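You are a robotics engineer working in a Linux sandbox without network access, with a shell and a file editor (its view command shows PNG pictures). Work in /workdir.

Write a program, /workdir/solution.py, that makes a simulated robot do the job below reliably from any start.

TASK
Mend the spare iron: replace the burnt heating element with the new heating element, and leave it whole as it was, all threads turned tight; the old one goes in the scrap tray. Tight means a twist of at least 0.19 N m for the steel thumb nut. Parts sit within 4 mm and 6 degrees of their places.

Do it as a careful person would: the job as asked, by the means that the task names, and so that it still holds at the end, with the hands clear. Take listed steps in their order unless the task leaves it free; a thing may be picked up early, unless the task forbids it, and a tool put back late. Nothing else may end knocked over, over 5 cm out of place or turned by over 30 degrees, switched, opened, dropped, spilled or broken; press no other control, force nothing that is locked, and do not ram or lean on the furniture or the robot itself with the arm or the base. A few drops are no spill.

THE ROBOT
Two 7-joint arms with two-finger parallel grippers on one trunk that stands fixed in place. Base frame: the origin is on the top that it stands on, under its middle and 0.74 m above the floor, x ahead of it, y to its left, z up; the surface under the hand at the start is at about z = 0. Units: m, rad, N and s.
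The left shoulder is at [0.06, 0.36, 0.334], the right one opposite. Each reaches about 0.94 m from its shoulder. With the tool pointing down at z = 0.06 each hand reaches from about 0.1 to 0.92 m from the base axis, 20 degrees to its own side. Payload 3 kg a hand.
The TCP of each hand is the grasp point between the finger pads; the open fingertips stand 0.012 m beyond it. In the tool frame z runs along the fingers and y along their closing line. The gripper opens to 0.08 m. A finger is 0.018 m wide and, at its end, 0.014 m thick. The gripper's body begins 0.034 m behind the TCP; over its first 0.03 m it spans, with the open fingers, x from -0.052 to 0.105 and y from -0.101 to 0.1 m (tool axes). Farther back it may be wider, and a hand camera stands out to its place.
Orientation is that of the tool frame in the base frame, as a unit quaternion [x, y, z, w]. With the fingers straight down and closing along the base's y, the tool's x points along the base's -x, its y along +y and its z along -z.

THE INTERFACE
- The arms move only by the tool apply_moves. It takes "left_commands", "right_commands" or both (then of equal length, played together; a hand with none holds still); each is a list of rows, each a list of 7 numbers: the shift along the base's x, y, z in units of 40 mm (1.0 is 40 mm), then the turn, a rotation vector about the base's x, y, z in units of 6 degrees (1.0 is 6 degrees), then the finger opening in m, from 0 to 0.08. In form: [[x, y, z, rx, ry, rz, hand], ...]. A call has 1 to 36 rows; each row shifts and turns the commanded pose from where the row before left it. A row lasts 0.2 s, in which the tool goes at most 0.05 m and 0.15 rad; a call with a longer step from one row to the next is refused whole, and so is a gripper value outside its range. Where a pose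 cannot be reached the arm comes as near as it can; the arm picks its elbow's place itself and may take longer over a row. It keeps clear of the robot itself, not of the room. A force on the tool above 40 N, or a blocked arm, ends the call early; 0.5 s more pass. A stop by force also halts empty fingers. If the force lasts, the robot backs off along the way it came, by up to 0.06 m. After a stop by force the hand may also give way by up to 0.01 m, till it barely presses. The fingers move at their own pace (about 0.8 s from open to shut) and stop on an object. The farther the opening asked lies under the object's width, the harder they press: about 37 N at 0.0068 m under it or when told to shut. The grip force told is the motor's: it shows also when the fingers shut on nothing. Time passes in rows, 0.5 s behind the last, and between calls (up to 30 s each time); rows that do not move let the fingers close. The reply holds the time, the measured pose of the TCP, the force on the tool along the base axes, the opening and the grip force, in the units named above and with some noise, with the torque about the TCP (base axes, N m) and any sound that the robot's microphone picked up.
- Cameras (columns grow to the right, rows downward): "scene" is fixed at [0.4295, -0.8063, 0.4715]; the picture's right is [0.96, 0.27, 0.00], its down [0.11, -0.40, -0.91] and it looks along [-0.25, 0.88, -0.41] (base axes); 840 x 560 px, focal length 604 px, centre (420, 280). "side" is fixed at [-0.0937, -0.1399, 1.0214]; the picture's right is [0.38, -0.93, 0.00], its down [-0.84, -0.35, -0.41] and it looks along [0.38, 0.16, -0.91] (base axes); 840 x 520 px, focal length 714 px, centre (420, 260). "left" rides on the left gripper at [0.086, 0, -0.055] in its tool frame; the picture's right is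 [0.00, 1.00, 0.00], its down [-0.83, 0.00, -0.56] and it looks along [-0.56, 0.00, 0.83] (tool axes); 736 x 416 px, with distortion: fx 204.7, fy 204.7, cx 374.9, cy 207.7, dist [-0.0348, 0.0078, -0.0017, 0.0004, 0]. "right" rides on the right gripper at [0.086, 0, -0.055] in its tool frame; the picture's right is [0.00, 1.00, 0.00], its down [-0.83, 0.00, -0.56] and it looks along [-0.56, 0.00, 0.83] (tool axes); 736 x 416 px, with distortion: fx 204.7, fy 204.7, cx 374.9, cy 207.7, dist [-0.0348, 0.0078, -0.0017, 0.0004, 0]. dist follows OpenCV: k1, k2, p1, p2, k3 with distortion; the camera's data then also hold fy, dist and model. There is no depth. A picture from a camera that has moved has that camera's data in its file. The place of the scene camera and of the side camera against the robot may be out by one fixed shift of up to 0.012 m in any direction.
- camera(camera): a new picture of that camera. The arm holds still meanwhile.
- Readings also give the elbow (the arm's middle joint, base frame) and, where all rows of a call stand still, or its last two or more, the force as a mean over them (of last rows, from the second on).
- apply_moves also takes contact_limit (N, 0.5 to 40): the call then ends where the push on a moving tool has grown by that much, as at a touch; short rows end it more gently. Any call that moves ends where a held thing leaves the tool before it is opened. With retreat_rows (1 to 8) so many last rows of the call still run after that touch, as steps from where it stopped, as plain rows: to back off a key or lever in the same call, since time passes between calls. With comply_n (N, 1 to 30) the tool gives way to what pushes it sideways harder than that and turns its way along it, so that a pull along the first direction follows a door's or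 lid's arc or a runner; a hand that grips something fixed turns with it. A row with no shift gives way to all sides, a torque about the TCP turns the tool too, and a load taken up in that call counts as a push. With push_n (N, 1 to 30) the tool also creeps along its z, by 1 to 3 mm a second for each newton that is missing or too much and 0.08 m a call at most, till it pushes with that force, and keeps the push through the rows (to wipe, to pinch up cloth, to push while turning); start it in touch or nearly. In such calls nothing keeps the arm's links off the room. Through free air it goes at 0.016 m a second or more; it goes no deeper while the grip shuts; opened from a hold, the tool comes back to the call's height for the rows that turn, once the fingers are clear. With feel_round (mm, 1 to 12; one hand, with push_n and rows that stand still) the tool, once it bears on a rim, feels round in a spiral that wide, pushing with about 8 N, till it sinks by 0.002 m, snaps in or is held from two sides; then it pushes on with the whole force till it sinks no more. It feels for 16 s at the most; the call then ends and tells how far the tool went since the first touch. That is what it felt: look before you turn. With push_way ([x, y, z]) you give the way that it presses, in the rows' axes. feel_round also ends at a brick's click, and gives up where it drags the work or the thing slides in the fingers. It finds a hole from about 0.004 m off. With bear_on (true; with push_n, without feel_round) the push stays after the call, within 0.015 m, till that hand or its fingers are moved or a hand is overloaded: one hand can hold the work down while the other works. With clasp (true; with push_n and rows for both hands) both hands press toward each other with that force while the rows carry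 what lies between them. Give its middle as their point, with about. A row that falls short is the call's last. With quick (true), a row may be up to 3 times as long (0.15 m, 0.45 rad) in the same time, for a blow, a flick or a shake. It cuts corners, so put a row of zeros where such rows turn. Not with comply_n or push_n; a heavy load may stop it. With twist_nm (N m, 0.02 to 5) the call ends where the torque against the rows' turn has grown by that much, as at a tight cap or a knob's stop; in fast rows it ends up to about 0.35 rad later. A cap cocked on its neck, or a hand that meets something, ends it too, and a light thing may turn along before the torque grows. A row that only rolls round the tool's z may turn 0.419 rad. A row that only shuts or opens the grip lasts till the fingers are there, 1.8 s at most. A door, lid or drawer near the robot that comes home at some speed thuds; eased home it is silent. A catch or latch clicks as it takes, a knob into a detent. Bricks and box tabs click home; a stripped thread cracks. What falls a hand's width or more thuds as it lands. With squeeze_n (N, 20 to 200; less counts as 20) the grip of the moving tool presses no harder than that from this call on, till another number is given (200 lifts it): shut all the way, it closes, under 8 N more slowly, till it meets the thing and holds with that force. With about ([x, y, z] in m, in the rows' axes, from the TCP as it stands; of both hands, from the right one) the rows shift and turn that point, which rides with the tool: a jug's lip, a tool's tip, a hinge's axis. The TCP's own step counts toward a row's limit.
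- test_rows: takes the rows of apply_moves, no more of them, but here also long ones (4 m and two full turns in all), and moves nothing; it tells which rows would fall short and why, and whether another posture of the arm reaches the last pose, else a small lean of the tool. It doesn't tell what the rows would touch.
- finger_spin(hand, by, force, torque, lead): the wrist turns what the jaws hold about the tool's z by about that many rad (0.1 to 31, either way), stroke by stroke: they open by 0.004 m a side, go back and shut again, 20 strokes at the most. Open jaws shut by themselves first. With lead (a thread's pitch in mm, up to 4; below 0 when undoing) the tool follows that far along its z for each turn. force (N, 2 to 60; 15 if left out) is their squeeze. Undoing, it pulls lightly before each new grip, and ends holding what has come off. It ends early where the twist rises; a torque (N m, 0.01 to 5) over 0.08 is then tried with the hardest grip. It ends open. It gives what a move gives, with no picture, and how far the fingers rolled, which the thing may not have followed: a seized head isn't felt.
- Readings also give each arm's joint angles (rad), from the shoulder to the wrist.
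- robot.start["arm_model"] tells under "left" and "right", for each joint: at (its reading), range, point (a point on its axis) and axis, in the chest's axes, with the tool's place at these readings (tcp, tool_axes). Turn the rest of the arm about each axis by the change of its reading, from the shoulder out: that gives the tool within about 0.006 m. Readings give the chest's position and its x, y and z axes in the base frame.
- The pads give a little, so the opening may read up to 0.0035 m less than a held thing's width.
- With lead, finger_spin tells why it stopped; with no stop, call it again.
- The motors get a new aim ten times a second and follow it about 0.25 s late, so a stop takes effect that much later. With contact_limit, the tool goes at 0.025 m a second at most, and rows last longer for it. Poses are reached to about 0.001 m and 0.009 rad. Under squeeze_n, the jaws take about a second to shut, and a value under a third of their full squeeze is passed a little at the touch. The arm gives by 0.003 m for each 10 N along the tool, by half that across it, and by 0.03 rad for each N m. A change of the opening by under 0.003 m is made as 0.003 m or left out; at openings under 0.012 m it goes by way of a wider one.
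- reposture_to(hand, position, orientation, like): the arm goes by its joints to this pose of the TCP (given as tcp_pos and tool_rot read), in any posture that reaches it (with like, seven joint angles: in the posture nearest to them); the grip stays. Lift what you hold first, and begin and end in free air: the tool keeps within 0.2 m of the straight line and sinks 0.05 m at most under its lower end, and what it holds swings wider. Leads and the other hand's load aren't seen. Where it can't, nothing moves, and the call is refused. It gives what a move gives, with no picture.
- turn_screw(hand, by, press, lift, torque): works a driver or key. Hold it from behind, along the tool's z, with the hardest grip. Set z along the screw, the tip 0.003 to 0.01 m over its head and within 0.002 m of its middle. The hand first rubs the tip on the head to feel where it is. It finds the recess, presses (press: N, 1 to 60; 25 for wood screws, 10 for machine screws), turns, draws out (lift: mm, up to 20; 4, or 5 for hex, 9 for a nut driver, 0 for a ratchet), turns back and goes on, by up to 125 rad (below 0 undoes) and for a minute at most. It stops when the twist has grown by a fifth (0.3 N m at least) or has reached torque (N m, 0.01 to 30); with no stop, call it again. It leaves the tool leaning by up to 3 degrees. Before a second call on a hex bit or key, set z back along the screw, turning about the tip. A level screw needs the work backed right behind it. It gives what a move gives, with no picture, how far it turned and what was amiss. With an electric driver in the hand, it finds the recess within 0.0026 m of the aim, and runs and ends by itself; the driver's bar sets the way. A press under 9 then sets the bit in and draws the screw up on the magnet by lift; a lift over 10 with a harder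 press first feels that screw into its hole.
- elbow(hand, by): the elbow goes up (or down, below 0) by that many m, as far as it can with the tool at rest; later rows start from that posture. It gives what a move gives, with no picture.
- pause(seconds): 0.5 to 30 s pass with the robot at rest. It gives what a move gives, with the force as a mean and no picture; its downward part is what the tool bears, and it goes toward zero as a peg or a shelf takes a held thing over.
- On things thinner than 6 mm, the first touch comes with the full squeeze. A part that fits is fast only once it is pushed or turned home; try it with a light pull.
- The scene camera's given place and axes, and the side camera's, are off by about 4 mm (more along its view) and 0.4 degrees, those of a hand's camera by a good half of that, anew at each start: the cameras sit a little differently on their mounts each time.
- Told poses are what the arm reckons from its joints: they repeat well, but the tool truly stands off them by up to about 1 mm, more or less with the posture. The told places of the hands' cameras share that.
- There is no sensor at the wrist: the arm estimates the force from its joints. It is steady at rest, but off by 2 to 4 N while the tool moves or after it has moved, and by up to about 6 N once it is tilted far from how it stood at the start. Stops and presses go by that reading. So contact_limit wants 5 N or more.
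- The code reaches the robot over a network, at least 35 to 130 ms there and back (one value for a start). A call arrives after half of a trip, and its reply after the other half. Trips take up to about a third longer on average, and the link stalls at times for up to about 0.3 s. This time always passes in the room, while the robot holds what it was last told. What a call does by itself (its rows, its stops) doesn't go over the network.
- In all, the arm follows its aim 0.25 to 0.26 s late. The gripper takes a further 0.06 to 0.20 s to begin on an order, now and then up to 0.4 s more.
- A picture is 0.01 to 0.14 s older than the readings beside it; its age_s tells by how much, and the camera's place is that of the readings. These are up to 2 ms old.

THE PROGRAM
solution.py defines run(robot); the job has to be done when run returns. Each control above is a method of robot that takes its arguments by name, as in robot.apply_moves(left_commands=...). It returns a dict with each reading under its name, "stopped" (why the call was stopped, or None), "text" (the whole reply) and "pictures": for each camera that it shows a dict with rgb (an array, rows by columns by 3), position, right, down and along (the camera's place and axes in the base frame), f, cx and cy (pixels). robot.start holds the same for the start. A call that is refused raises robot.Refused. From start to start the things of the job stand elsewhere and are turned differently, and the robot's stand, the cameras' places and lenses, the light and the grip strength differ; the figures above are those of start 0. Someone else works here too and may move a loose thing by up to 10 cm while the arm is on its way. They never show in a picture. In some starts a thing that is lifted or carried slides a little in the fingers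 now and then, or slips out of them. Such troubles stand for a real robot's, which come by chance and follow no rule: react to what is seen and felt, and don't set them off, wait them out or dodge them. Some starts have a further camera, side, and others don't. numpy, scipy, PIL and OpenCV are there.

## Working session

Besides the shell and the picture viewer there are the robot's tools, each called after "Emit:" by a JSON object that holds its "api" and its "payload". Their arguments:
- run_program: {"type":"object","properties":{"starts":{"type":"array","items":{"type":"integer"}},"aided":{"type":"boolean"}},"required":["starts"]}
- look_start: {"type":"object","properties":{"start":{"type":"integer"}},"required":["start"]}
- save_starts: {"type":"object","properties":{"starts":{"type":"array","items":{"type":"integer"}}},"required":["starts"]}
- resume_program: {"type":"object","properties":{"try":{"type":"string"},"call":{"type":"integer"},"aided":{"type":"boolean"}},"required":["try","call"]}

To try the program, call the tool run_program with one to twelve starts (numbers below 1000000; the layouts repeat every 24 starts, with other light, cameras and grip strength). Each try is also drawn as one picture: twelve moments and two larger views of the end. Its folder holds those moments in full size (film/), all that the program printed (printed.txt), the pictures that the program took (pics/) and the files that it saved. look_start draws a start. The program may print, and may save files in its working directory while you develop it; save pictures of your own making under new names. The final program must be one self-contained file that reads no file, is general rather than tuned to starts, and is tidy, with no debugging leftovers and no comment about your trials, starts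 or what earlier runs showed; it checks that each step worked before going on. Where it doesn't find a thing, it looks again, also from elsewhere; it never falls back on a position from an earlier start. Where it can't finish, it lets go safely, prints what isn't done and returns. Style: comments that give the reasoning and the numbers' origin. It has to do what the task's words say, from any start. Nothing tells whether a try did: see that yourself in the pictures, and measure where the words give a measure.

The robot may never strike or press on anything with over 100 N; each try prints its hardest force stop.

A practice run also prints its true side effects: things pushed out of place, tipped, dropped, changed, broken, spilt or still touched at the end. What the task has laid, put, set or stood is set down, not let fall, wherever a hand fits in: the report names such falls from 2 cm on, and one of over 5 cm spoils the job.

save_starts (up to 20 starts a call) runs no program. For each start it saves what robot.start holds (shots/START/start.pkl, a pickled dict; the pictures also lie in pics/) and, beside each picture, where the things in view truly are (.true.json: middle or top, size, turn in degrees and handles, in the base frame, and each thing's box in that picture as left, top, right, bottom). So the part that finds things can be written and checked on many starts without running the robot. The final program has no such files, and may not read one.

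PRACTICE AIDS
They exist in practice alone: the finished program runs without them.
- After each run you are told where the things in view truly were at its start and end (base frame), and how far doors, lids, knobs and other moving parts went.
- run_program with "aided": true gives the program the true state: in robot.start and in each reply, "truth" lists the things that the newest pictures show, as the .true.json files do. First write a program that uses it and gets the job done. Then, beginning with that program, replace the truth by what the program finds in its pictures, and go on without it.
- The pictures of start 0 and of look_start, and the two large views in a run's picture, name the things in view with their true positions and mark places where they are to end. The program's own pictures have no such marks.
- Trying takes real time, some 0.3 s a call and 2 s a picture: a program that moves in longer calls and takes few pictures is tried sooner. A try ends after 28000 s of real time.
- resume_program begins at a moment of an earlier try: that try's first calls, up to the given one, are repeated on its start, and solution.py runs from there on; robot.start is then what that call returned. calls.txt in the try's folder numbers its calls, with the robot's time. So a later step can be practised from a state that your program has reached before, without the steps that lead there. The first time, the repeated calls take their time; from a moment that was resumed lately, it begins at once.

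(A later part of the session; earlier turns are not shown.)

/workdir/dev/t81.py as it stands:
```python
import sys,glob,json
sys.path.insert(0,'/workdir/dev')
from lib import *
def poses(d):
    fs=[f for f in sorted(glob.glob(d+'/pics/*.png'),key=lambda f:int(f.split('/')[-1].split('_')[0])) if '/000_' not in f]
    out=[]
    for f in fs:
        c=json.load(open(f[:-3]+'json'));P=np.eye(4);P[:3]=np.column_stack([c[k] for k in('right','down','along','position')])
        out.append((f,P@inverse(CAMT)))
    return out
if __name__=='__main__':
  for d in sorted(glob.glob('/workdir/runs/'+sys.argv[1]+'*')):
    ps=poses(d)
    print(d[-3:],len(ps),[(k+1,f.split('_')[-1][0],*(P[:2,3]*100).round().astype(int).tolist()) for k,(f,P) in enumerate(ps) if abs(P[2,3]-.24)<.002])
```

```bash
cd /workdir/dev; python3 - <<'E'
from t81 import *
for n in (170,165,171):
    d=f'/workdir/runs/046_start{n}'
    ps=poses(d)
    print(n,[(i+1,*(P[:3,3]*1000).round().astype(int).tolist()) for i,(f,P) in enumerate(ps) if 20<=i])
    L=[l.split() for l in open(d+'/calls.txt')]
    print(' '.join(f"{l[0]}{l[3][0]}{float(l[1])-float(p[1]):.1f}" for p,l in zip(L,L[1:]) if int(l[0])>85 and l[3]!='camera'))
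E
```

```text
170 [(21, 284, 8, 146), (22, 284, 9, 147), (23, 284, 9, 147), (24, 284, 9, 148), (25, 284, 9, 149), (26, 343, 261, 240), (27, 343, 261, 240), (28, 343, 261, 240), (29, 284, 7, 199), (30, 284, 8, 199), (31, 284, 9, 198), (32, 283, 9, 148), (33, 283, 9, 148), (34, 284, 9, 149), (35, 283, 10, 150), (36, 282, 9, 150), (37, 342, 261, 239), (38, 342, 261, 239), (39, 342, 261, 239), (40, 284, 8, 198), (41, 284, 8, 199), (42, 282, 9, 199), (43, 283, 9, 148), (44, 283, 10, 149), (45, 283, 9, 149), (46, 283, 10, 149), (47, 283, 10, 149), (48, 283, 10, 150), (49, 282, 9, 149), (50, 282, 9, 180), (51, 447, 411, 67), (52, 447, 412, 58)]
86a2.2 87f6.7 88a2.5 89f7.0 91a2.2 93f6.8 94a2.4 95f14.6 96e1.2 97a2.2 98f20.8 99a2.4 100f10.4 102a3.6 104f18.8 105a2.0 106f15.8 107a1.8 108f7.7 109a2.6 110f15.0 112e1.2 113a2.4 115f22.5 116a2.2 117f8.3 118a1.6 119a1.5 120a1.8 121a1.5 122a2.1 123a3.1 124a1.6 128a3.1 129a1.3 131a3.0 132a1.4 134a16.0 135a3.0 136e1.1 138a2.0 139a2.3 141a1.2 142a1.6 143f26.6 144a2.0 145f8.1 146a3.0 147f8.8 149a2.2 151f6.8 152a2.3 153f14.7 154e1.3 155a2.6 156f11.4 157a3.8 158f11.9 160a3.6 162f22.4 163a2.2 164f16.3 165a1.4 166a1.1 167a1.8 168a2.1 169a3.1 170a1.1 174a3.1 175a1.3 177a3.1 178a1.4 180a18.6 181a2.2 182e1.1 184a2.0 185a2.1 187a1.9 188f23.0 189a2.2 190f11.7 191a3.7 192f19.0 194a2.0 196f16.9 197a1.6 198f15.0 199a1.5 200f15.3 201a1.4 202f8.0 204a2.4 206f14.8 207e1.2 208a2.6 209f11.5 210a3.8 211f11.5 212a3.6 213f19.2 215a2.2 217f8.2 218a1.7 219a1.6 221a4.4 222e1.5 223a2.3 224e1.2 225a1.5 227a3.2 228a2.5 229a3.5 230a1.6 231a1.3 233a1.5 234a5.4 235a2.0
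165 [(21, 235, 7, 147), (22, 235, 8, 148), (23, 235, 7, 148), (24, 234, 7, 149), (25, 235, 7, 149), (26, 234, 7, 149), (27, 234, 7, 149), (28, 274, 140, 240), (29, 274, 140, 240), (30, 274, 140, 240), (31, 235, 9, 198), (32, 235, 9, 198), (33, 234, 7, 199), (34, 235, 7, 149), (35, 234, 7, 149), (36, 235, 7, 150), (37, 234, 8, 150), (38, 234, 7, 149), (39, 233, 7, 149), (40, 233, 7, 149), (41, 234, 7, 179), (42, 487, 475, 67), (43, 487, 475, 58)]
87f21.0 88a2.0 89f15.8 90a1.6 91f15.1 92e1.2 93a3.2 94f10.7 96a3.7 98f11.0 99a3.6 100f10.8 101a3.6 102f8.1 103e1.1 104a3.2 105f7.8 107e1.2 108a3.1 110f8.2 111e1.1 112a3.4 113f8.1 114e1.1 115a3.2 116f7.5 117e1.1 118a3.2 119f7.6 121e1.1 122a3.4 124f8.5 125e1.1 126a3.2 127f7.5 128e1.1 129a3.2 130f8.4 131e1.1 132a3.2 133f15.6 135a1.6 137f14.8 138a1.4 139a1.5 140a1.8 141a1.8 142a2.3 143a2.7 147a2.9 149a3.2 150a1.4 152a11.0 153a3.0 154e1.1 156a2.0 157a2.4 159a2.2 160f21.5 161a2.2 162f8.8 163e1.1 164a3.2 165f7.5 167e1.1 168a3.2 170f7.9 171e1.1 172a3.4 173f7.9 174e1.0 175a3.2 176f8.1 177e1.1 178a3.2 179f7.9 181e1.1 182a3.2 184f15.6 185a1.6 186f8.1 187e1.2 188a3.1 189f7.9 190e1.0 191a3.2 192f14.8 194e1.3 195a3.4 197f11.7 198a1.6 199a1.5 201a4.8 202e1.5 203a1.6 204e1.4 205a2.0 206e1.2 207a2.2 209a3.2 210a2.5 211a3.3 212a1.6 213a1.4 215a1.7 216a5.4 217a2.0
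171 [(21, 234, -43, 148), (22, 234, -42, 149), (23, 234, -43, 149), (24, 291, 197, 240), (25, 291, 197, 240), (26, 291, 197, 240), (27, 235, -43, 199), (28, 235, -44, 199), (29, 234, -42, 198), (30, 234, -43, 148), (31, 234, -42, 183), (32, 473, 440, 66), (33, 473, 440, 56)]
86a2.3 87f17.8 89a2.3 91f8.2 92a3.4 93f15.5 94a2.1 95f15.8 96a2.0 97f15.5 99a2.0 101f15.9 102a2.1 103f15.2 104a2.0 105f15.5 106a2.1 107f15.5 108a1.3 109a1.6 110a1.8 111a1.6 112a2.4 113a3.1 114a1.2 118a3.1 119e1.3 120a1.2 122a3.1 123a1.4 125a15.9 126a2.3 128a1.9 129a2.4 131a1.3 132a3.3 133f8.7 134a1.4 135a1.6 137a5.0 138e1.4 139a1.9 140e1.3 141a2.0 142a1.4 144a2.9 145a2.6 146a3.6 147a1.5 148a1.4 150a1.6 151a5.4 152a2.0
```

Emit:
{"api": "run_program", "payload": {"starts": [174,175,176,177,178,179,180,181,182,183,184,185]}}

```text
start 174: the program ran to its end; ended at 2283 s after 709 calls; force stops 0; side effects: none; picture: runs/047_start174/film.png
truly, at the start (base frame, m): heating element middle [0.331, -0.306, 0.016], turned -177.0 degrees; iron cover middle [0.335, -0.047, 0.044], turned -90.0 degrees; iron handle middle [0.335, -0.041, 0.089], turned -90.0 degrees; steel thumb nut middle [0.335, 0.008, 0.134], turned -90.0 degrees; steel thumb nut middle [0.335, -0.09, 0.134], turned -90.0 degrees; scrap top [0.381, 0.261, 0.004], turned -96.0 degrees; spare part board middle [0.425, -0.305, 0.004], turned -94.0 degrees; spare iron leaflet middle [0.605, -0.067, 0.133], turned -90.0 degrees; olive t-shirt middle [0.473, -0.546, 0.049], its own corners (two of the hem, then the upper outer ends) [[0.49, -0.625, 0.006], [0.461, -0.53, 0.005], [0.581, -0.617, 0.017], [0.417, -0.61, 0.005]], the middle of its top edge [0.51, -0.463, 0.011], 11% lying open; tee tub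 middle [0.49, -0.545, 0.04], turned -90.0 degrees; scrap tray middle [0.381, 0.261, 0.015], turned -96.0 degrees
truly, at the end (base frame, m): heating element middle [0.334, -0.038, 0.029], turned -90.0 degrees; iron cover middle [0.334, -0.046, 0.044], turned -90.0 degrees; iron handle middle [0.334, -0.04, 0.089], turned -90.0 degrees; steel thumb nut middle [0.334, 0.009, 0.134], turned 67.0 degrees; steel thumb nut middle [0.334, -0.089, 0.134], turned -77.0 degrees; burnt heating element middle [0.38, 0.248, 0.015], turned -96.0 degrees; scrap top [0.381, 0.261, 0.004], turned -96.0 degrees; olive t-shirt middle [0.473, -0.546, 0.049], its own corners (two of the hem, then the upper outer ends) [[0.49, -0.625, 0.006], [0.461, -0.53, 0.005], [0.581, -0.617, 0.017], [0.417, -0.61, 0.005]], the middle of its top edge [0.51, -0.463, 0.011], 11% lying open; pressing cloth middle [0.268, -0.563, 0.023], its own corners [[0.221, -0.641, 0.026], [0.32, -0.636, 0.01], [0.313, -0.488, 0.03], [0.179, -0.504, 0.029]], 31% lying open; tee tub middle [0.49, -0.545, 0.04], turned -90.0 degrees; cloth dish middle [0.27, -0.57, 0.013], turned -90.0 degrees; spare part board middle [0.425, -0.305, 0.004], turned -94.0 degrees
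truly, parts that move: door lever turns from 0 (shut) to 40 (open) degrees: -0 at the start, -0 to -0 on the way, -0 at the end

start 175: the program ran to its end; ended at 2676 s after 864 calls; force stops 1, the hardest at 40 N; side effects: none; picture: runs/047_start175/film.png
truly, at the start (base frame, m): heating element middle [0.226, -0.447, 0.019], turned -175.0 degrees; iron cover middle [0.235, -0.147, 0.044], turned -90.0 degrees; iron handle middle [0.235, -0.141, 0.089], turned -90.0 degrees; steel thumb nut middle [0.235, -0.092, 0.134], turned -90.0 degrees; steel thumb nut middle [0.235, -0.19, 0.134], turned -90.0 degrees; scrap top [0.347, 0.156, 0.004], turned -91.0 degrees; spare iron leaflet middle [0.505, -0.214, 0.133], turned -87.0 degrees; spare part board middle [0.253, -0.412, 0.004], turned -83.0 degrees; scrap tray middle [0.347, 0.156, 0.015], turned -91.0 degrees; spare iron sole middle [0.235, -0.15, 0.074], turned -90.0 degrees; olive t-shirt middle [0.373, -0.646, 0.049], its own corners (two of the hem, then the upper outer ends) [[0.39, -0.725, 0.006], [0.361, -0.63, 0.005], [0.481, -0.717, 0.017], [0.317, -0.71, 0.005]], the middle of its top edge [0.41, -0.563, 0.011], 11% lying open; repair mat middle [0.235, -0.15, 0.008], turned -90.0 degrees; tee tub middle [0.39, -0.645, 0.04], turned -90.0 degrees
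truly, at the end (base frame, m): heating element middle [0.235, -0.138, 0.029], turned -91.0 degrees; iron cover middle [0.235, -0.147, 0.044], turned -91.0 degrees; iron handle middle [0.234, -0.141, 0.089], turned -91.0 degrees; steel thumb nut middle [0.236, -0.092, 0.134], turned 20.0 degrees; steel thumb nut middle [0.235, -0.19, 0.134], turned 56.0 degrees; burnt heating element middle [0.347, 0.142, 0.015], turned -91.0 degrees; scrap top [0.347, 0.156, 0.004], turned -91.0 degrees; olive t-shirt middle [0.373, -0.646, 0.049], its own corners (two of the hem, then the upper outer ends) [[0.39, -0.725, 0.006], [0.361, -0.63, 0.005], [0.481, -0.717, 0.017], [0.317, -0.71, 0.005]], the middle of its top edge [0.41, -0.563, 0.011], 11% lying open; tee tub middle [0.39, -0.645, 0.04], turned -90.0 degrees; pressing cloth middle [0.168, -0.663, 0.023], its own corners [[0.121, -0.741, 0.026], [0.22, -0.736, 0.01], [0.213, -0.589, 0.03], [0.079, -0.604, 0.029]], 31% lying open; cloth dish middle [0.17, -0.67, 0.013], turned -90.0 degrees; spare part board middle [0.253, -0.412, 0.004], turned -82.0 degrees

start 176: the program ran to its end; ended at 2269 s after 657 calls; force stops 0; side effects: none; picture: runs/047_start176/film.png
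truly, at the start (base frame, m): heating element middle [0.234, -0.344, 0.019], turned -151.0 degrees; iron cover middle [0.235, -0.097, 0.044], turned -90.0 degrees; iron handle middle [0.235, -0.091, 0.089], turned -90.0 degrees; steel thumb nut middle [0.235, -0.042, 0.134], turned -90.0 degrees; steel thumb nut middle [0.235, -0.14, 0.134], turned -90.0 degrees; scrap top [0.268, 0.196, 0.004], turned -79.0 degrees; spare iron leaflet middle [0.5, -0.114, 0.133], turned -90.0 degrees; spare part board middle [0.297, -0.358, 0.004], turned -79.0 degrees; olive t-shirt middle [0.373, -0.596, 0.049], its own corners (two of the hem, then the upper outer ends) [[0.39, -0.675, 0.006], [0.361, -0.58, 0.005], [0.481, -0.667, 0.017], [0.317, -0.66, 0.005]], the middle of its top edge [0.41, -0.513, 0.011], 11% lying open; tee tub middle [0.39, -0.595, 0.04], turned -90.0 degrees; scrap tray middle [0.268, 0.196, 0.015], turned -79.0 degrees; spare iron sole middle [0.235, -0.1, 0.074], turned -90.0 degrees
truly, at the end (base frame, m): heating element middle [0.235, -0.087, 0.029], turned -91.0 degrees; iron cover middle [0.235, -0.097, 0.044], turned -91.0 degrees; iron handle middle [0.234, -0.09, 0.089], turned -91.0 degrees; steel thumb nut middle [0.235, -0.041, 0.134], turned 134.0 degrees; steel thumb nut middle [0.234, -0.139, 0.134], turned 18.0 degrees; burnt heating element middle [0.289, 0.18, 0.015], turned -79.0 degrees; scrap top [0.268, 0.196, 0.004], turned -79.0 degrees; olive t-shirt middle [0.373, -0.596, 0.049], its own corners (two of the hem, then the upper outer ends) [[0.39, -0.675, 0.006], [0.361, -0.58, 0.005], [0.481, -0.667, 0.017], [0.317, -0.66, 0.005]], the middle of its top edge [0.41, -0.513, 0.011], 11% lying open; tee tub middle [0.39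, -0.595, 0.04], turned -90.0 degrees; pressing cloth middle [0.168, -0.613, 0.023], its own corners [[0.121, -0.691, 0.026], [0.22, -0.686, 0.01], [0.213, -0.539, 0.03], [0.079, -0.554, 0.029]], 31% lying open; cloth dish middle [0.17, -0.62, 0.013], turned -90.0 degrees; spare part board middle [0.297, -0.358, 0.004], turned -79.0 degrees

start 177: the program ran to its end; ended at 2315 s after 686 calls; force stops 0; side effects: none; picture: runs/047_start177/film.png
truly, at the start (base frame, m): heating element middle [0.309, -0.298, 0.019], turned -176.0 degrees; iron cover middle [0.235, -0.097, 0.044], turned -90.0 degrees; iron handle middle [0.235, -0.091, 0.089], turned -90.0 degrees; steel thumb nut middle [0.235, -0.042, 0.134], turned -90.0 degrees; steel thumb nut middle [0.235, -0.14, 0.134], turned -90.0 degrees; scrap top [0.279, 0.185, 0.004], turned -89.0 degrees; olive t-shirt middle [0.373, -0.596, 0.049], its own corners (two of the hem, then the upper outer ends) [[0.39, -0.675, 0.006], [0.361, -0.58, 0.005], [0.481, -0.667, 0.017], [0.317, -0.66, 0.005]], the middle of its top edge [0.41, -0.513, 0.011], 11% lying open; spare iron leaflet middle [0.512, -0.187, 0.133], turned -91.0 degrees; tee tub middle [0.39, -0.595, 0.04], turned -90.0 degrees; scrap tray middle [0.279, 0.185, 0.015], turned -89.0 degrees; spare part board middle [0.315, -0.36, 0.004], turned -90.0 degrees; spare iron sole middle [0.235, -0.1, 0.074], turned -90.0 degrees; repair mat middle [0.235, -0.1, 0.008], turned -90.0 degrees
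truly, at the end (base frame, m): heating element middle [0.232, -0.088, 0.029], turned -91.0 degrees; iron cover middle [0.233, -0.097, 0.044], turned -91.0 degrees; iron handle middle [0.233, -0.091, 0.089], turned -90.0 degrees; steel thumb nut middle [0.234, -0.042, 0.134], turned 126.0 degrees; steel thumb nut middle [0.233, -0.14, 0.134], turned 18.0 degrees; burnt heating element middle [0.279, 0.172, 0.015], turned -88.0 degrees; scrap top [0.279, 0.185, 0.004], turned -89.0 degrees; olive t-shirt middle [0.373, -0.596, 0.049], its own corners (two of the hem, then the upper outer ends) [[0.39, -0.675, 0.006], [0.361, -0.58, 0.005], [0.481, -0.667, 0.017], [0.317, -0.66, 0.005]], the middle of its top edge [0.41, -0.513, 0.011], 11% lying open; tee tub middle [0.39, -0.595, 0.04], turned -90.0 degrees; pressing cloth middle [0.168, -0.613, 0.023], its own corners [[0.121, -0.691, 0.026], [0.22, -0.686, 0.01], [0.213, -0.539, 0.03], [0.079, -0.554, 0.029]], 31% lying open; cloth dish middle [0.17, -0.62, 0.013], turned -90.0 degrees; spare part board middle [0.315, -0.36, 0.004], turned -90.0 degrees; door lever middle [0.672, 0.712, 0.281], turned to -0.0 degrees (shut 0.0, open 40.0)
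truly, parts that move: door lever turns from 0 (shut) to 40 (open) degrees: -0 at the start, -0 to -0 on the way, -0 at the end

start 178: the program ran to its end; ended at 2473 s after 753 calls; force stops 0; side effects: none; picture: runs/047_start178/film.png
truly, at the start (base frame, m): heating element middle [0.378, -0.287, 0.016], turned -86.0 degrees; iron cover middle [0.235, -0.097, 0.044], turned -90.0 degrees; iron handle middle [0.235, -0.091, 0.089], turned -90.0 degrees; steel thumb nut middle [0.235, -0.042, 0.134], turned -90.0 degrees; steel thumb nut middle [0.235, -0.14, 0.134], turned -90.0 degrees; scrap top [0.316, 0.186, 0.004], turned -105.0 degrees; spare iron leaflet middle [0.535, -0.1, 0.133], turned -90.0 degrees; scrap tray middle [0.316, 0.186, 0.015], turned -105.0 degrees; spare part board middle [0.315, -0.36, 0.004], turned -90.0 degrees; spare iron sole middle [0.235, -0.1, 0.074], turned -90.0 degrees; repair mat middle [0.235, -0.1, 0.008], turned -90.0 degrees; olive t-shirt middle [0.373, -0.596, 0.049], its own corners (two of the hem, then the upper outer ends) [[0.39, -0.675, 0.006], [0.361, -0.58, 0.005], [0.481, -0.667, 0.017], [0.317, -0.66, 0.005]], the middle of its top edge [0.41, -0.513, 0.011], 11% lying open; tee tub middle [0.39, -0.595, 0.04], turned -90.0 degrees
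truly, at the end (base frame, m): heating element middle [0.235, -0.086, 0.029], turned -89.0 degrees; iron cover middle [0.234, -0.094, 0.044], turned -90.0 degrees; iron handle middle [0.233, -0.088, 0.089], turned -90.0 degrees; steel thumb nut middle [0.233, -0.039, 0.134], turned -13.0 degrees; steel thumb nut middle [0.234, -0.137, 0.134], turned -135.0 degrees; burnt heating element middle [0.313, 0.173, 0.015], turned -105.0 degrees; scrap top [0.316, 0.186, 0.004], turned -105.0 degrees; olive t-shirt middle [0.373, -0.596, 0.049], its own corners (two of the hem, then the upper outer ends) [[0.39, -0.675, 0.006], [0.361, -0.58, 0.005], [0.481, -0.667, 0.017], [0.317, -0.66, 0.005]], the middle of its top edge [0.41, -0.513, 0.011], 11% lying open; tee tub middle [0.39, -0.595, 0.04], turned -90.0 degrees; pressing cloth middle [0.168, -0.613, 0.023], its own corners [[0.121, -0.691, 0.026], [0.22, -0.686, 0.01], [0.213, -0.539, 0.03], [0.079, -0.554, 0.029]], 31% lying open; cloth dish middle [0.17, -0.62, 0.013], turned -90.0 degrees; spare part board middle [0.315, -0.36, 0.004], turned -90.0 degrees; door lever middle [0.672, 0.712, 0.281], turned to -0.0 degrees (shut 0.0, open 40.0)
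truly, parts that move: door lever turns from 0 (shut) to 40 (open) degrees: -0 at the start, -0 to -0 on the way, -0 at the end

start 179: the program ran to its end; ended at 2310 s after 675 calls; force stops 0; side effects: none; picture: runs/047_start179/film.png
truly, at the start (base frame, m): heating element middle [0.281, -0.391, 0.019], turned -164.0 degrees; iron cover middle [0.235, -0.097, 0.044], turned -90.0 degrees; iron handle middle [0.235, -0.091, 0.089], turned -90.0 degrees; steel thumb nut middle [0.235, -0.042, 0.134], turned -90.0 degrees; steel thumb nut middle [0.235, -0.14, 0.134], turned -90.0 degrees; scrap top [0.304, 0.215, 0.004], turned -89.0 degrees; olive t-shirt middle [0.373, -0.596, 0.049], its own corners (two of the hem, then the upper outer ends) [[0.39, -0.675, 0.006], [0.361, -0.58, 0.005], [0.481, -0.667, 0.017], [0.317, -0.66, 0.005]], the middle of its top edge [0.41, -0.513, 0.011], 11% lying open; spare iron leaflet middle [0.505, -0.101, 0.133], turned -91.0 degrees; tee tub middle [0.39, -0.595, 0.04], turned -90.0 degrees; spare part board middle [0.286, -0.354, 0.004], turned -88.0 degrees; spare iron sole middle [0.235, -0.1, 0.074], turned -90.0 degrees; repair mat middle [0.235, -0.1, 0.008], turned -90.0 degrees; scrap tray middle [0.304, 0.215, 0.015], turned -89.0 degrees; pressing cloth middle [0.168, -0.613, 0.023], its own corners [[0.121, -0.691, 0.026], [0.22, -0.686, 0.01], [0.213, -0.539, 0.03], [0.079, -0.554, 0.029]], 31% lying open; cloth dish middle [0.17, -0.62, 0.013], turned -90.0 degrees
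truly, at the end (base frame, m): heating element middle [0.234, -0.086, 0.029], turned -89.0 degrees; iron cover middle [0.234, -0.095, 0.044], turned -89.0 degrees; iron handle middle [0.233, -0.089, 0.089], turned -89.0 degrees; steel thumb nut middle [0.233, -0.039, 0.134], turned 47.0 degrees; steel thumb nut middle [0.234, -0.137, 0.134], turned 105.0 degrees; burnt heating element middle [0.305, 0.201, 0.015], turned -89.0 degrees; scrap top [0.304, 0.215, 0.004], turned -89.0 degrees; olive t-shirt middle [0.373, -0.596, 0.049], its own corners (two of the hem, then the upper outer ends) [[0.39, -0.675, 0.006], [0.361, -0.58, 0.005], [0.481, -0.667, 0.017], [0.317, -0.66, 0.005]], the middle of its top edge [0.41, -0.513, 0.011], 11% lying open; tee tub middle [0.39, -0.595, 0.04], turned -90.0 degrees; pressing cloth middle [0.168, -0.613, 0.023], its own corners [[0.121, -0.691, 0.026], [0.22, -0.686, 0.01], [0.213, -0.539, 0.03], [0.079, -0.554, 0.029]], 31% lying open; cloth dish middle [0.17, -0.62, 0.013], turned -90.0 degrees; spare part board middle [0.286, -0.354, 0.004], turned -88.0 degrees
truly, parts that move: door lever turns from 0 (shut) to 40 (open) degrees: -0 at the start, -0 to -0 on the way, -0 at the end

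start 180: the program ran to its end; ended at 2130 s after 672 calls; force stops 0; side effects: none; picture: runs/047_start180/film.png
truly, at the start (base frame, m): heating element middle [0.278, -0.325, 0.019], turned -56.0 degrees; iron cover middle [0.235, -0.047, 0.044], turned -90.0 degrees; iron handle middle [0.235, -0.041, 0.089], turned -90.0 degrees; steel thumb nut middle [0.235, 0.008, 0.134], turned -90.0 degrees; steel thumb nut middle [0.235, -0.09, 0.134], turned -90.0 degrees; scrap top [0.325, 0.269, 0.004], turned -101.0 degrees; spare iron leaflet middle [0.502, -0.138, 0.133], turned -87.0 degrees; spare iron sole middle [0.235, -0.05, 0.074], turned -90.0 degrees; scrap tray middle [0.325, 0.269, 0.015], turned -101.0 degrees; repair mat middle [0.235, -0.05, 0.008], turned -90.0 degrees; spare part board middle [0.303, -0.308, 0.004], turned -97.0 degrees
truly, at the end (base frame, m): heating element middle [0.235, -0.035, 0.029], turned -90.0 degrees; iron cover middle [0.233, -0.043, 0.044], turned -90.0 degrees; iron handle middle [0.234, -0.038, 0.089], turned -90.0 degrees; steel thumb nut middle [0.234, 0.012, 0.134], turned -18.0 degrees; steel thumb nut middle [0.234, -0.086, 0.134], turned 101.0 degrees; burnt heating element middle [0.322, 0.256, 0.015], turned -101.0 degrees; scrap top [0.325, 0.269, 0.004], turned -101.0 degrees; olive t-shirt middle [0.372, -0.546, 0.049], its own corners (two of the hem, then the upper outer ends) [[0.39, -0.625, 0.006], [0.361, -0.53, 0.005], [0.481, -0.617, 0.017], [0.316, -0.61, 0.005]], the middle of its top edge [0.41, -0.463, 0.011], 11% lying open; tee tub middle [0.39, -0.545, 0.04], turned -90.0 degrees; pressing cloth middle [0.167, -0.563, 0.023], its own corners [[0.12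, -0.641, 0.026], [0.22, -0.636, 0.01], [0.213, -0.489, 0.03], [0.079, -0.504, 0.029]], 31% lying open; cloth dish middle [0.17, -0.57, 0.013], turned -90.0 degrees; spare part board middle [0.303, -0.308, 0.004], turned -97.0 degrees; door lever middle [0.672, 0.761, 0.281], turned to -0.0 degrees (shut 0.0, open 40.0); scrap tray middle [0.325, 0.269, 0.015], turned -101.0 degrees
truly, parts that move: door lever turns from 0 (shut) to 40 (open) degrees: -0 at the start, -0 to -0 on the way, -0 at the end

start 181: the program ran to its end; ended at 2401 s after 768 calls; force stops 0; side effects: none; picture: runs/047_start181/film.png
truly, at the start (base frame, m): heating element middle [0.246, -0.296, 0.019], turned -99.0 degrees; iron cover middle [0.235, -0.047, 0.044], turned -90.0 degrees; iron handle middle [0.235, -0.041, 0.089], turned -90.0 degrees; steel thumb nut middle [0.235, 0.008, 0.134], turned -90.0 degrees; steel thumb nut middle [0.235, -0.09, 0.134], turned -90.0 degrees; scrap top [0.267, 0.233, 0.004], turned -105.0 degrees; spare iron leaflet middle [0.515, -0.05, 0.133], turned -94.0 degrees; spare part board middle [0.296, -0.311, 0.004], turned -94.0 degrees; scrap tray middle [0.267, 0.233, 0.015], turned -105.0 degrees; olive t-shirt middle [0.373, -0.546, 0.049], its own corners (two of the hem, then the upper outer ends) [[0.39, -0.625, 0.006], [0.361, -0.53, 0.005], [0.481, -0.617, 0.017], [0.317, -0.61, 0.005]], the middle of its top edge [0.41, -0.463, 0.011], 11% lying open; spare iron sole middle [0.235, -0.05, 0.074], turned -90.0 degrees; tee tub middle [0.39, -0.545, 0.04], turned -90.0 degrees; repair mat middle [0.235, -0.05, 0.008], turned -90.0 degrees
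truly, at the end (base frame, m): heating element middle [0.234, -0.034, 0.029], turned -90.0 degrees; iron cover middle [0.234, -0.044, 0.044], turned -90.0 degrees; iron handle middle [0.234, -0.038, 0.089], turned -90.0 degrees; steel thumb nut middle [0.234, 0.011, 0.134], turned 152.0 degrees; steel thumb nut middle [0.234, -0.087, 0.134], turned 19.0 degrees; burnt heating element middle [0.263, 0.22, 0.015], turned -105.0 degrees; scrap top [0.267, 0.233, 0.004], turned -105.0 degrees; olive t-shirt middle [0.373, -0.546, 0.049], its own corners (two of the hem, then the upper outer ends) [[0.39, -0.625, 0.006], [0.361, -0.53, 0.005], [0.481, -0.617, 0.017], [0.317, -0.61, 0.005]], the middle of its top edge [0.41, -0.463, 0.011], 11% lying open; tee tub middle [0.39, -0.545, 0.04], turned -90.0 degrees; pressing cloth middle [0.168, -0.563, 0.023], its own corners [[0.121, -0.641, 0.026], [0.22, -0.636, 0.01], [0.213, -0.489, 0.03], [0.079, -0.504, 0.029]], 31% lying open; cloth dish middle [0.17, -0.57, 0.013], turned -90.0 degrees; spare part board middle [0.296, -0.311, 0.004], turned -94.0 degrees

start 182: the program ran to its end; ended at 2000 s after 624 calls; force stops 0; side effects: none; picture: runs/047_start182/film.png
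truly, at the start (base frame, m): heating element middle [0.348, -0.326, 0.023], turned -26.0 degrees; iron cover middle [0.285, -0.097, 0.044], turned -90.0 degrees; iron handle middle [0.285, -0.091, 0.089], turned -90.0 degrees; steel thumb nut middle [0.285, -0.042, 0.134], turned -90.0 degrees; steel thumb nut middle [0.285, -0.14, 0.134], turned -90.0 degrees; scrap top [0.332, 0.21, 0.004], turned -80.0 degrees; olive t-shirt middle [0.423, -0.596, 0.049], its own corners (two of the hem, then the upper outer ends) [[0.44, -0.675, 0.006], [0.411, -0.58, 0.005], [0.531, -0.667, 0.017], [0.367, -0.66, 0.005]], the middle of its top edge [0.46, -0.513, 0.011], 11% lying open; spare iron leaflet middle [0.562, -0.114, 0.133], turned -89.0 degrees; tee tub middle [0.44, -0.595, 0.04], turned -90.0 degrees; spare part board middle [0.376, -0.365, 0.004], turned -91.0 degrees; scrap tray middle [0.332, 0.21, 0.015], turned -80.0 degrees; spare iron sole middle [0.285, -0.1, 0.074], turned -90.0 degrees; repair mat middle [0.285, -0.1, 0.008], turned -90.0 degrees; pressing cloth middle [0.218, -0.613, 0.023], its own corners [[0.171, -0.691, 0.026], [0.27, -0.686, 0.01], [0.263, -0.538, 0.03], [0.129, -0.554, 0.029]], 31% lying open; cloth dish middle [0.22, -0.62, 0.013], turned -90.0 degrees
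truly, at the end (base frame, m): heating element middle [0.284, -0.085, 0.029], turned -88.0 degrees; iron cover middle [0.285, -0.095, 0.044], turned -88.0 degrees; iron handle middle [0.284, -0.088, 0.089], turned -89.0 degrees; steel thumb nut middle [0.283, -0.039, 0.134], turned -67.0 degrees; steel thumb nut middle [0.285, -0.137, 0.134], turned 131.0 degrees; burnt heating element middle [0.334, 0.196, 0.015], turned -80.0 degrees; scrap top [0.332, 0.21, 0.004], turned -80.0 degrees; olive t-shirt middle [0.423, -0.596, 0.049], its own corners (two of the hem, then the upper outer ends) [[0.44, -0.675, 0.006], [0.411, -0.58, 0.005], [0.531, -0.667, 0.017], [0.367, -0.66, 0.005]], the middle of its top edge [0.46, -0.513, 0.011], 11% lying open; tee tub middle [0.44, -0.595, 0.04], turned -90.0 degrees; pressing cloth middle [0.218, -0.613, 0.023], its own corners [[0.171, -0.691, 0.026], [0.27, -0.686, 0.01], [0.263, -0.538, 0.03], [0.129, -0.554, 0.029]], 31% lying open; cloth dish middle [0.22, -0.62, 0.013], turned -90.0 degrees; spare part board middle [0.376, -0.365, 0.004], turned -91.0 degrees
truly, parts that move: door lever turns from 0 (shut) to 40 (open) degrees: -0 at the start, -0 to -0 on the way, -0 at the end

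start 183: the program ran to its end; ended at 2308 s after 705 calls; force stops 0; side effects: none; picture: runs/047_start183/film.png
truly, at the start (base frame, m): heating element middle [0.27, -0.302, 0.019], turned 165.0 degrees; iron cover middle [0.285, -0.047, 0.044], turned -90.0 degrees; iron handle middle [0.285, -0.041, 0.089], turned -90.0 degrees; steel thumb nut middle [0.285, 0.008, 0.134], turned -90.0 degrees; steel thumb nut middle [0.285, -0.09, 0.134], turned -90.0 degrees; scrap top [0.328, 0.27, 0.004], turned -92.0 degrees; spare iron leaflet middle [0.563, -0.096, 0.133], turned -91.0 degrees; spare part board middle [0.302, -0.312, 0.004], turned -108.0 degrees; scrap tray middle [0.328, 0.27, 0.015], turned -92.0 degrees; olive t-shirt middle [0.422, -0.546, 0.049], its own corners (two of the hem, then the upper outer ends) [[0.44, -0.625, 0.006], [0.411, -0.53, 0.005], [0.531, -0.617, 0.017], [0.366, -0.61, 0.005]], the middle of its top edge [0.46, -0.463, 0.011], 11% lying open; spare iron sole middle [0.285, -0.05, 0.074], turned -90.0 degrees; tee tub middle [0.44, -0.545, 0.04], turned -90.0 degrees; repair mat middle [0.285, -0.05, 0.008], turned -90.0 degrees
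truly, at the end (base frame, m): heating element middle [0.284, -0.034, 0.029], turned -88.0 degrees; iron cover middle [0.284, -0.043, 0.044], turned -89.0 degrees; iron handle middle [0.283, -0.037, 0.089], turned -88.0 degrees; steel thumb nut middle [0.283, 0.012, 0.134], turned 167.0 degrees; steel thumb nut middle [0.286, -0.086, 0.134], turned 19.0 degrees; burnt heating element middle [0.327, 0.257, 0.015], turned -93.0 degrees; scrap top [0.328, 0.27, 0.004], turned -92.0 degrees; olive t-shirt middle [0.422, -0.546, 0.049], its own corners (two of the hem, then the upper outer ends) [[0.44, -0.625, 0.006], [0.411, -0.53, 0.005], [0.531, -0.617, 0.017], [0.366, -0.61, 0.005]], the middle of its top edge [0.46, -0.463, 0.011], 11% lying open; tee tub middle [0.44, -0.545, 0.04], turned -90.0 degrees; pressing cloth middle [0.217, -0.563, 0.023], its own corners [[0.17, -0.641, 0.026], [0.27, -0.636, 0.01], [0.263, -0.489, 0.03], [0.129, -0.504, 0.029]], 31% lying open; cloth dish middle [0.22, -0.57, 0.013], turned -90.0 degrees; spare part board middle [0.302, -0.312, 0.004], turned -108.0 degrees; scrap tray middle [0.328, 0.27, 0.015], turned -92.0 degrees

start 184: the program ran to its end; ended at 2031 s after 637 calls; force stops 0; side effects: none; picture: runs/047_start184/film.png
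truly, at the start (base frame, m): heating element middle [0.32, -0.266, 0.019], turned -163.0 degrees; iron cover middle [0.335, -0.047, 0.044], turned -90.0 degrees; iron handle middle [0.335, -0.041, 0.089], turned -90.0 degrees; steel thumb nut middle [0.335, 0.008, 0.134], turned -90.0 degrees; steel thumb nut middle [0.335, -0.09, 0.134], turned -90.0 degrees; scrap top [0.401, 0.241, 0.004], turned -77.0 degrees; spare iron leaflet middle [0.616, -0.044, 0.133], turned -94.0 degrees; spare part board middle [0.411, -0.305, 0.004], turned -84.0 degrees; scrap tray middle [0.401, 0.241, 0.015], turned -77.0 degrees; spare iron sole middle [0.335, -0.05, 0.074], turned -90.0 degrees; repair mat middle [0.335, -0.05, 0.008], turned -90.0 degrees; olive t-shirt middle [0.473, -0.546, 0.049], its own corners (two of the hem, then the upper outer ends) [[0.49, -0.625, 0.006], [0.461, -0.53, 0.005], [0.581, -0.617, 0.017], [0.417, -0.61, 0.005]], the middle of its top edge [0.51, -0.463, 0.011], 11% lying open; tee tub middle [0.49, -0.545, 0.04], turned -90.0 degrees
truly, at the end (base frame, m): heating element middle [0.334, -0.038, 0.029], turned -90.0 degrees; iron cover middle [0.334, -0.047, 0.044], turned -90.0 degrees; iron handle middle [0.334, -0.041, 0.089], turned -90.0 degrees; steel thumb nut middle [0.334, 0.008, 0.134], turned -17.0 degrees; steel thumb nut middle [0.334, -0.09, 0.134], turned -13.0 degrees; burnt heating element middle [0.404, 0.228, 0.015], turned -77.0 degrees; scrap top [0.401, 0.241, 0.004], turned -77.0 degrees; olive t-shirt middle [0.473, -0.546, 0.049], its own corners (two of the hem, then the upper outer ends) [[0.49, -0.625, 0.006], [0.461, -0.53, 0.005], [0.581, -0.617, 0.017], [0.417, -0.61, 0.005]], the middle of its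 top edge [0.51, -0.463, 0.011], 11% lying open; pressing cloth middle [0.268, -0.563, 0.023], its own corners [[0.221, -0.641, 0.026], [0.32, -0.636, 0.01], [0.313, -0.488, 0.03], [0.179, -0.504, 0.029]], 31% lying open; tee tub middle [0.49, -0.545, 0.04], turned -90.0 degrees; cloth dish middle [0.27, -0.57, 0.013], turned -90.0 degrees; spare part board middle [0.411, -0.305, 0.004], turned -84.0 degrees

start 185: the program ran to its end; ended at 2402 s after 721 calls; force stops 0; side effects: none; picture: runs/047_start185/film.png
truly, at the start (base frame, m): heating element middle [0.337, -0.26, 0.019], turned -164.0 degrees; iron cover middle [0.285, -0.047, 0.044], turned -90.0 degrees; iron handle middle [0.285, -0.041, 0.089], turned -90.0 degrees; steel thumb nut middle [0.285, 0.008, 0.134], turned -90.0 degrees; steel thumb nut middle [0.285, -0.09, 0.134], turned -90.0 degrees; scrap top [0.355, 0.269, 0.004], turned -88.0 degrees; spare iron leaflet middle [0.562, -0.026, 0.133], turned -92.0 degrees; scrap tray middle [0.355, 0.269, 0.015], turned -88.0 degrees; spare iron sole middle [0.285, -0.05, 0.074], turned -90.0 degrees; spare part board middle [0.362, -0.309, 0.004], turned -86.0 degrees; repair mat middle [0.285, -0.05, 0.008], turned -90.0 degrees; olive t-shirt middle [0.422, -0.546, 0.049], its own corners (two of the hem, then the upper outer ends) [[0.44, -0.625, 0.006], [0.411, -0.53, 0.005], [0.531, -0.617, 0.017], [0.366, -0.61, 0.005]], the middle of its top edge [0.46, -0.463, 0.011], 11% lying open
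truly, at the end (base frame, m): heating element middle [0.284, -0.036, 0.029], turned -89.0 degrees; iron cover middle [0.283, -0.045, 0.044], turned -89.0 degrees; iron handle middle [0.284, -0.039, 0.089], turned -89.0 degrees; steel thumb nut middle [0.283, 0.01, 0.134], turned -136.0 degrees; steel thumb nut middle [0.285, -0.088, 0.134], turned 56.0 degrees; burnt heating element middle [0.355, 0.255, 0.015], turned -88.0 degrees; scrap top [0.355, 0.269, 0.004], turned -88.0 degrees; olive t-shirt middle [0.422, -0.546, 0.049], its own corners (two of the hem, then the upper outer ends) [[0.44, -0.625, 0.006], [0.411, -0.53, 0.005], [0.531, -0.617, 0.017], [0.366, -0.61, 0.005]], the middle of its top edge [0.46, -0.463, 0.011], 11% lying open; tee tub middle [0.44, -0.545, 0.04], turned -90.0 degrees; pressing cloth middle [0.217, -0.563, 0.023], its own corners [[0.17, -0.641, 0.026], [0.27, -0.636, 0.01], [0.263, -0.489, 0.03], [0.129, -0.504, 0.029]], 31% lying open; cloth dish middle [0.22, -0.57, 0.013], turned -90.0 degrees; spare part board middle [0.362, -0.309, 0.004], turned -86.0 degrees; scrap tray middle [0.355, 0.269, 0.015], turned -88.0 degrees
```

```bash
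cd /workdir; cd dev; python3 t81.py 047; wc -c ../runs/047_*/printed.txt | tail -13; grep -v -E "^[0-9]+ [0-9.]+ s [a-z_]+$" ../runs/047_start175/calls.txt | head -20; ls ../runs/047_start175 ../runs/047_start175/film; python3 - <<'E'
from t81 import *
ps=poses('/workdir/runs/047_start175')
L=[l.split() for l in open('/workdir/runs/047_start175/calls.txt')]
cam=[l[0] for l in L if l[3]=='camera']
print(' '.join(f"{i+1}/{cam[i]}{f.split('_')[-1][0]}{tuple((P[:3,3]*1000).round().astype(int).tolist())}".replace(' ','') for i,(f,P) in enumerate(ps)))
E
```

```text
174 171 [(42, 'l', 38, 26), (43, 'l', 38, 26), (44, 'l', 38, 26), (107, 'l', 38, 26), (108, 'l', 38, 26), (109, 'l', 38, 26), (115, 'l', 38, 45), (169, 'l', 38, 26)]
175 192 [(24, 'l', 35, 16), (25, 'l', 35, 16), (26, 'l', 35, 16), (190, 'l', 35, 16)]
176 150 [(148, 'l', 27, 12)]
177 156 [(69, 'r', 33, -36), (154, 'l', 28, 18)]
178 177 [(90, 'l', 32, 19), (91, 'l', 32, 19), (92, 'l', 32, 19), (175, 'l', 32, 19)]
179 157 [(155, 'l', 30, 21)]
180 154 [(72, 'l', 32, 27), (73, 'l', 32, 27), (74, 'l', 32, 27), (152, 'l', 32, 27)]
181 183 [(44, 'l', 27, 15), (45, 'l', 27, 15), (46, 'l', 27, 15), (181, 'l', 27, 15)]
182 146 [(144, 'l', 33, 21)]
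183 159 [(157, 'l', 33, 27)]
184 151 [(149, 'l', 40, 24)]
185 169 [(130, 'l', 36, 27), (131, 'l', 36, 27), (132, 'l', 36, 27), (167, 'l', 35, 27)]
0 ../runs/047_start174/printed.txt
0 ../runs/047_start175/printed.txt
0 ../runs/047_start176/printed.txt
0 ../runs/047_start177/printed.txt
0 ../runs/047_start178/printed.txt
0 ../runs/047_start179/printed.txt
0 ../runs/047_start180/printed.txt
0 ../runs/047_start181/printed.txt
0 ../runs/047_start182/printed.txt
0 ../runs/047_start183/printed.txt
0 ../runs/047_start184/printed.txt
0 ../runs/047_start185/printed.txt
0 total
../runs/047_start175:
calls.txt
film
film.png
pics
printed.txt
solution.py

../runs/047_start175/film:
00_0s.png
01_61s.png
02_142s.png
03_262s.png
04_426s.png
05_620s.png
06_968s.png
07_1264s.png
08_1564s.png
09_1935s.png
10_2261s.png
11_2676s.png
1/7l(300,-1,271) 2/9l(235,-150,190) 3/12l(234,-150,189) 4/16l(235,-149,190) 5/21l(234,-151,260) 6/22l(234,-151,260) 7/26l(340,-320,219) 8/29l(364,-359,228) 9/31l(348,-369,227) 10/37l(235,-92,193) 11/40l(235,-92,143) 12/48l(234,-92,144) 13/50l(236,-91,144) 14/58l(235,-92,145) 15/60l(235,-92,145) 16/68l(235,-92,146) 17/70l(235,-92,145) 18/78l(235,-91,147) 19/80l(234,-91,146) 20/88l(234,-92,149) 21/90l(236,-91,149) 22/96l(234,-91,184) 23/100l(310,16,67) 24/107l(348,157,240) 25/108l(348,157,240) 26/109l(348,157,240) 27/112l(309,15,79) 28/116l(309,15,79) 29/121l(236,-190,193) 30/124l(235,-189,143) 31/131l(234,-190,143) 32/133l(235,-190,143) 33/141l(235,-189,144) 34/144l(235,-190,143) 35/154l(235,-189,144) 36/156l(235,-190,144) 37/166l(235,-189,145) 38/169l(235,-190,145) 39/178l(235,-189,145) 40/181l(235,-190,145) 41/190l(234,-189,146) 42/193l(234,-190,146) 43/203l(234,-189,146) 44/205l(234,-190,147) 45/215l(235,-189,148) 46/217l(234,-190,149) 47/226l(235,-190,149) 48/229l(235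,-189,148) 49/238l(235,-190,149) 50/240l(235,-190,149) 51/248l(235,-190,179) 52/253l(384,329,67) 53/259l(384,331,57) 54/266l(235,-141,165) 55/269l(234,-141,114) 56/272l(234,-140,221) 57/278l(489,330,113) 58/284l(489,330,112) 59/291l(235,-140,118) 60/294l(235,-141,68) 61/298l(234,-140,208) 62/302l(507,124,100) 63/308l(507,124,90) 64/313l(256,-63,97) 65/316l(255,-62,47) 66/319l(255,-62,187) 67/323l(368,219,81) 68/329l(369,218,72) 69/332l(236,-150,189) 70/337l(236,-150,190) 71/343r(254,-99,190) 72/346r(255,-101,189) 73/349r(256,-100,189) 74/357r(304,-456,85) 75/360r(303,-458,35) 76/364r(304,-458,85) 77/367r(314,-330,76) 78/373r(313,-330,75) 79/376r(365,-365,120) 80/379r(334,-474,160) 81/382r(313,-331,86) 82/385r(314,-329,37) 83/389r(313,-330,87) 84/393r(253,-61,187) 85/395r(254,-62,187) 86/399r(253,-61,169) 87/402r(253,-62,66) 88/406r(253,-61,54) 89/411r(254,-62,90) 90/414r(256,-61,93) 91/417r(255,-60,45) 92/423r(256,-61,190) 93/427r(303,-100,139) 94/430r(194,-71,139) 95/435r(253,-65,93) 96/438r(255,-63,44) 97/442r(256,-63,189) 98/448r(314,-330,77) 99/454r(314,-329,74) 100/457r(365,-364,124) 101/460r(335,-473,163) 102/463r(313,-330,86) 103/466r(314,-329,36) 104/470r(314,-330,86) 105/474r(253,-61,186) 106/476r(254,-62,186) 107/480r(254,-61,66) 108/485r(254,-63,83) 109/495l(235,-150,189) 110/498l(235,-150,190) 111/503l(508,124,100) 112/506l(507,124,50) 113/510l(507,125,100) 114/515l(234,-141,210) 115/517l(235,-141,211) 116/520l(235,-141,171) 117/524l(235,-141,143) 118/529l(234,-140,78) 119/534l(234,-141,109) 120/536l(235,-150,190) 121/539l(235,-150,190) 122/546l(490,330,112) 123/549l(490,331,62) 124/552l(490,331,112) 125/558l(235,-139,221) 126/560l(234,-140,221) 127/563l(234,-138,212) 128/567l(234,-140,184) 129/570l(235,-139,122) 130/575l(234,-139,163) 131/577l(235,-149,190)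 132/581l(235,-149,190) 133/589l(385,331,67) 134/592l(384,330,16) 135/596l(384,330,66) 136/603l(235,-190,178) 137/605l(235,-190,178) 138/608l(235,-189,165) 139/613l(235,-189,188) 140/616l(234,-190,199) 141/619l(234,-189,150) 142/627l(235,-189,147) 143/629l(234,-190,147) 144/638l(234,-189,147) 145/641l(235,-190,146) 146/651l(235,-190,146) 147/654l(235,-190,146) 148/664l(234,-190,144) 149/667l(235,-189,145) 150/678l(234,-189,144) 151/681l(234,-190,144) 152/690l(234,-190,144) 153/692l(234,-190,144) 154/702l(234,-190,143) 155/705l(235,-190,143) 156/715l(234,-190,144) 157/718l(235,-190,143) 158/728l(234,-190,142) 159/730l(235,-191,142) 160/734l(235,-190,181) 161/739l(235,-149,190) 162/743l(235,-150,190) 163/748l(308,15,67) 164/751l(308,15,16) 165/754l(308,15,66) 166/759l(234,-92,179) 167/761l(234,-92,178) 168/764l(234,-92,165) 169/769l(234,-92,188) 170/772l(234,-92,199) 171/775l(235,-92,148) 172/782l(235,-92,147) 173/784l(235,-93,148) 174/792l(235,-92,147) 175/794l(235,-92,145) 176/802l(235,-92,146) 177/804l(235,-92,146) 178/812l(235,-92,144) 179/814l(235,-93,145) 180/822l(235,-92,142) 181/824l(235,-93,142) 182/826l(235,-92,142) 183/828l(235,-93,143) 184/832l(235,-92,182) 185/838l(234,-191,192) 186/841l(235,-190,143) 187/844l(235,-191,142) 188/846l(235,-190,142) 189/850l(236,-190,182) 190/854l(348,156,240) 191/858l(235,-149,189) 192/862l(235,-150,190)
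```

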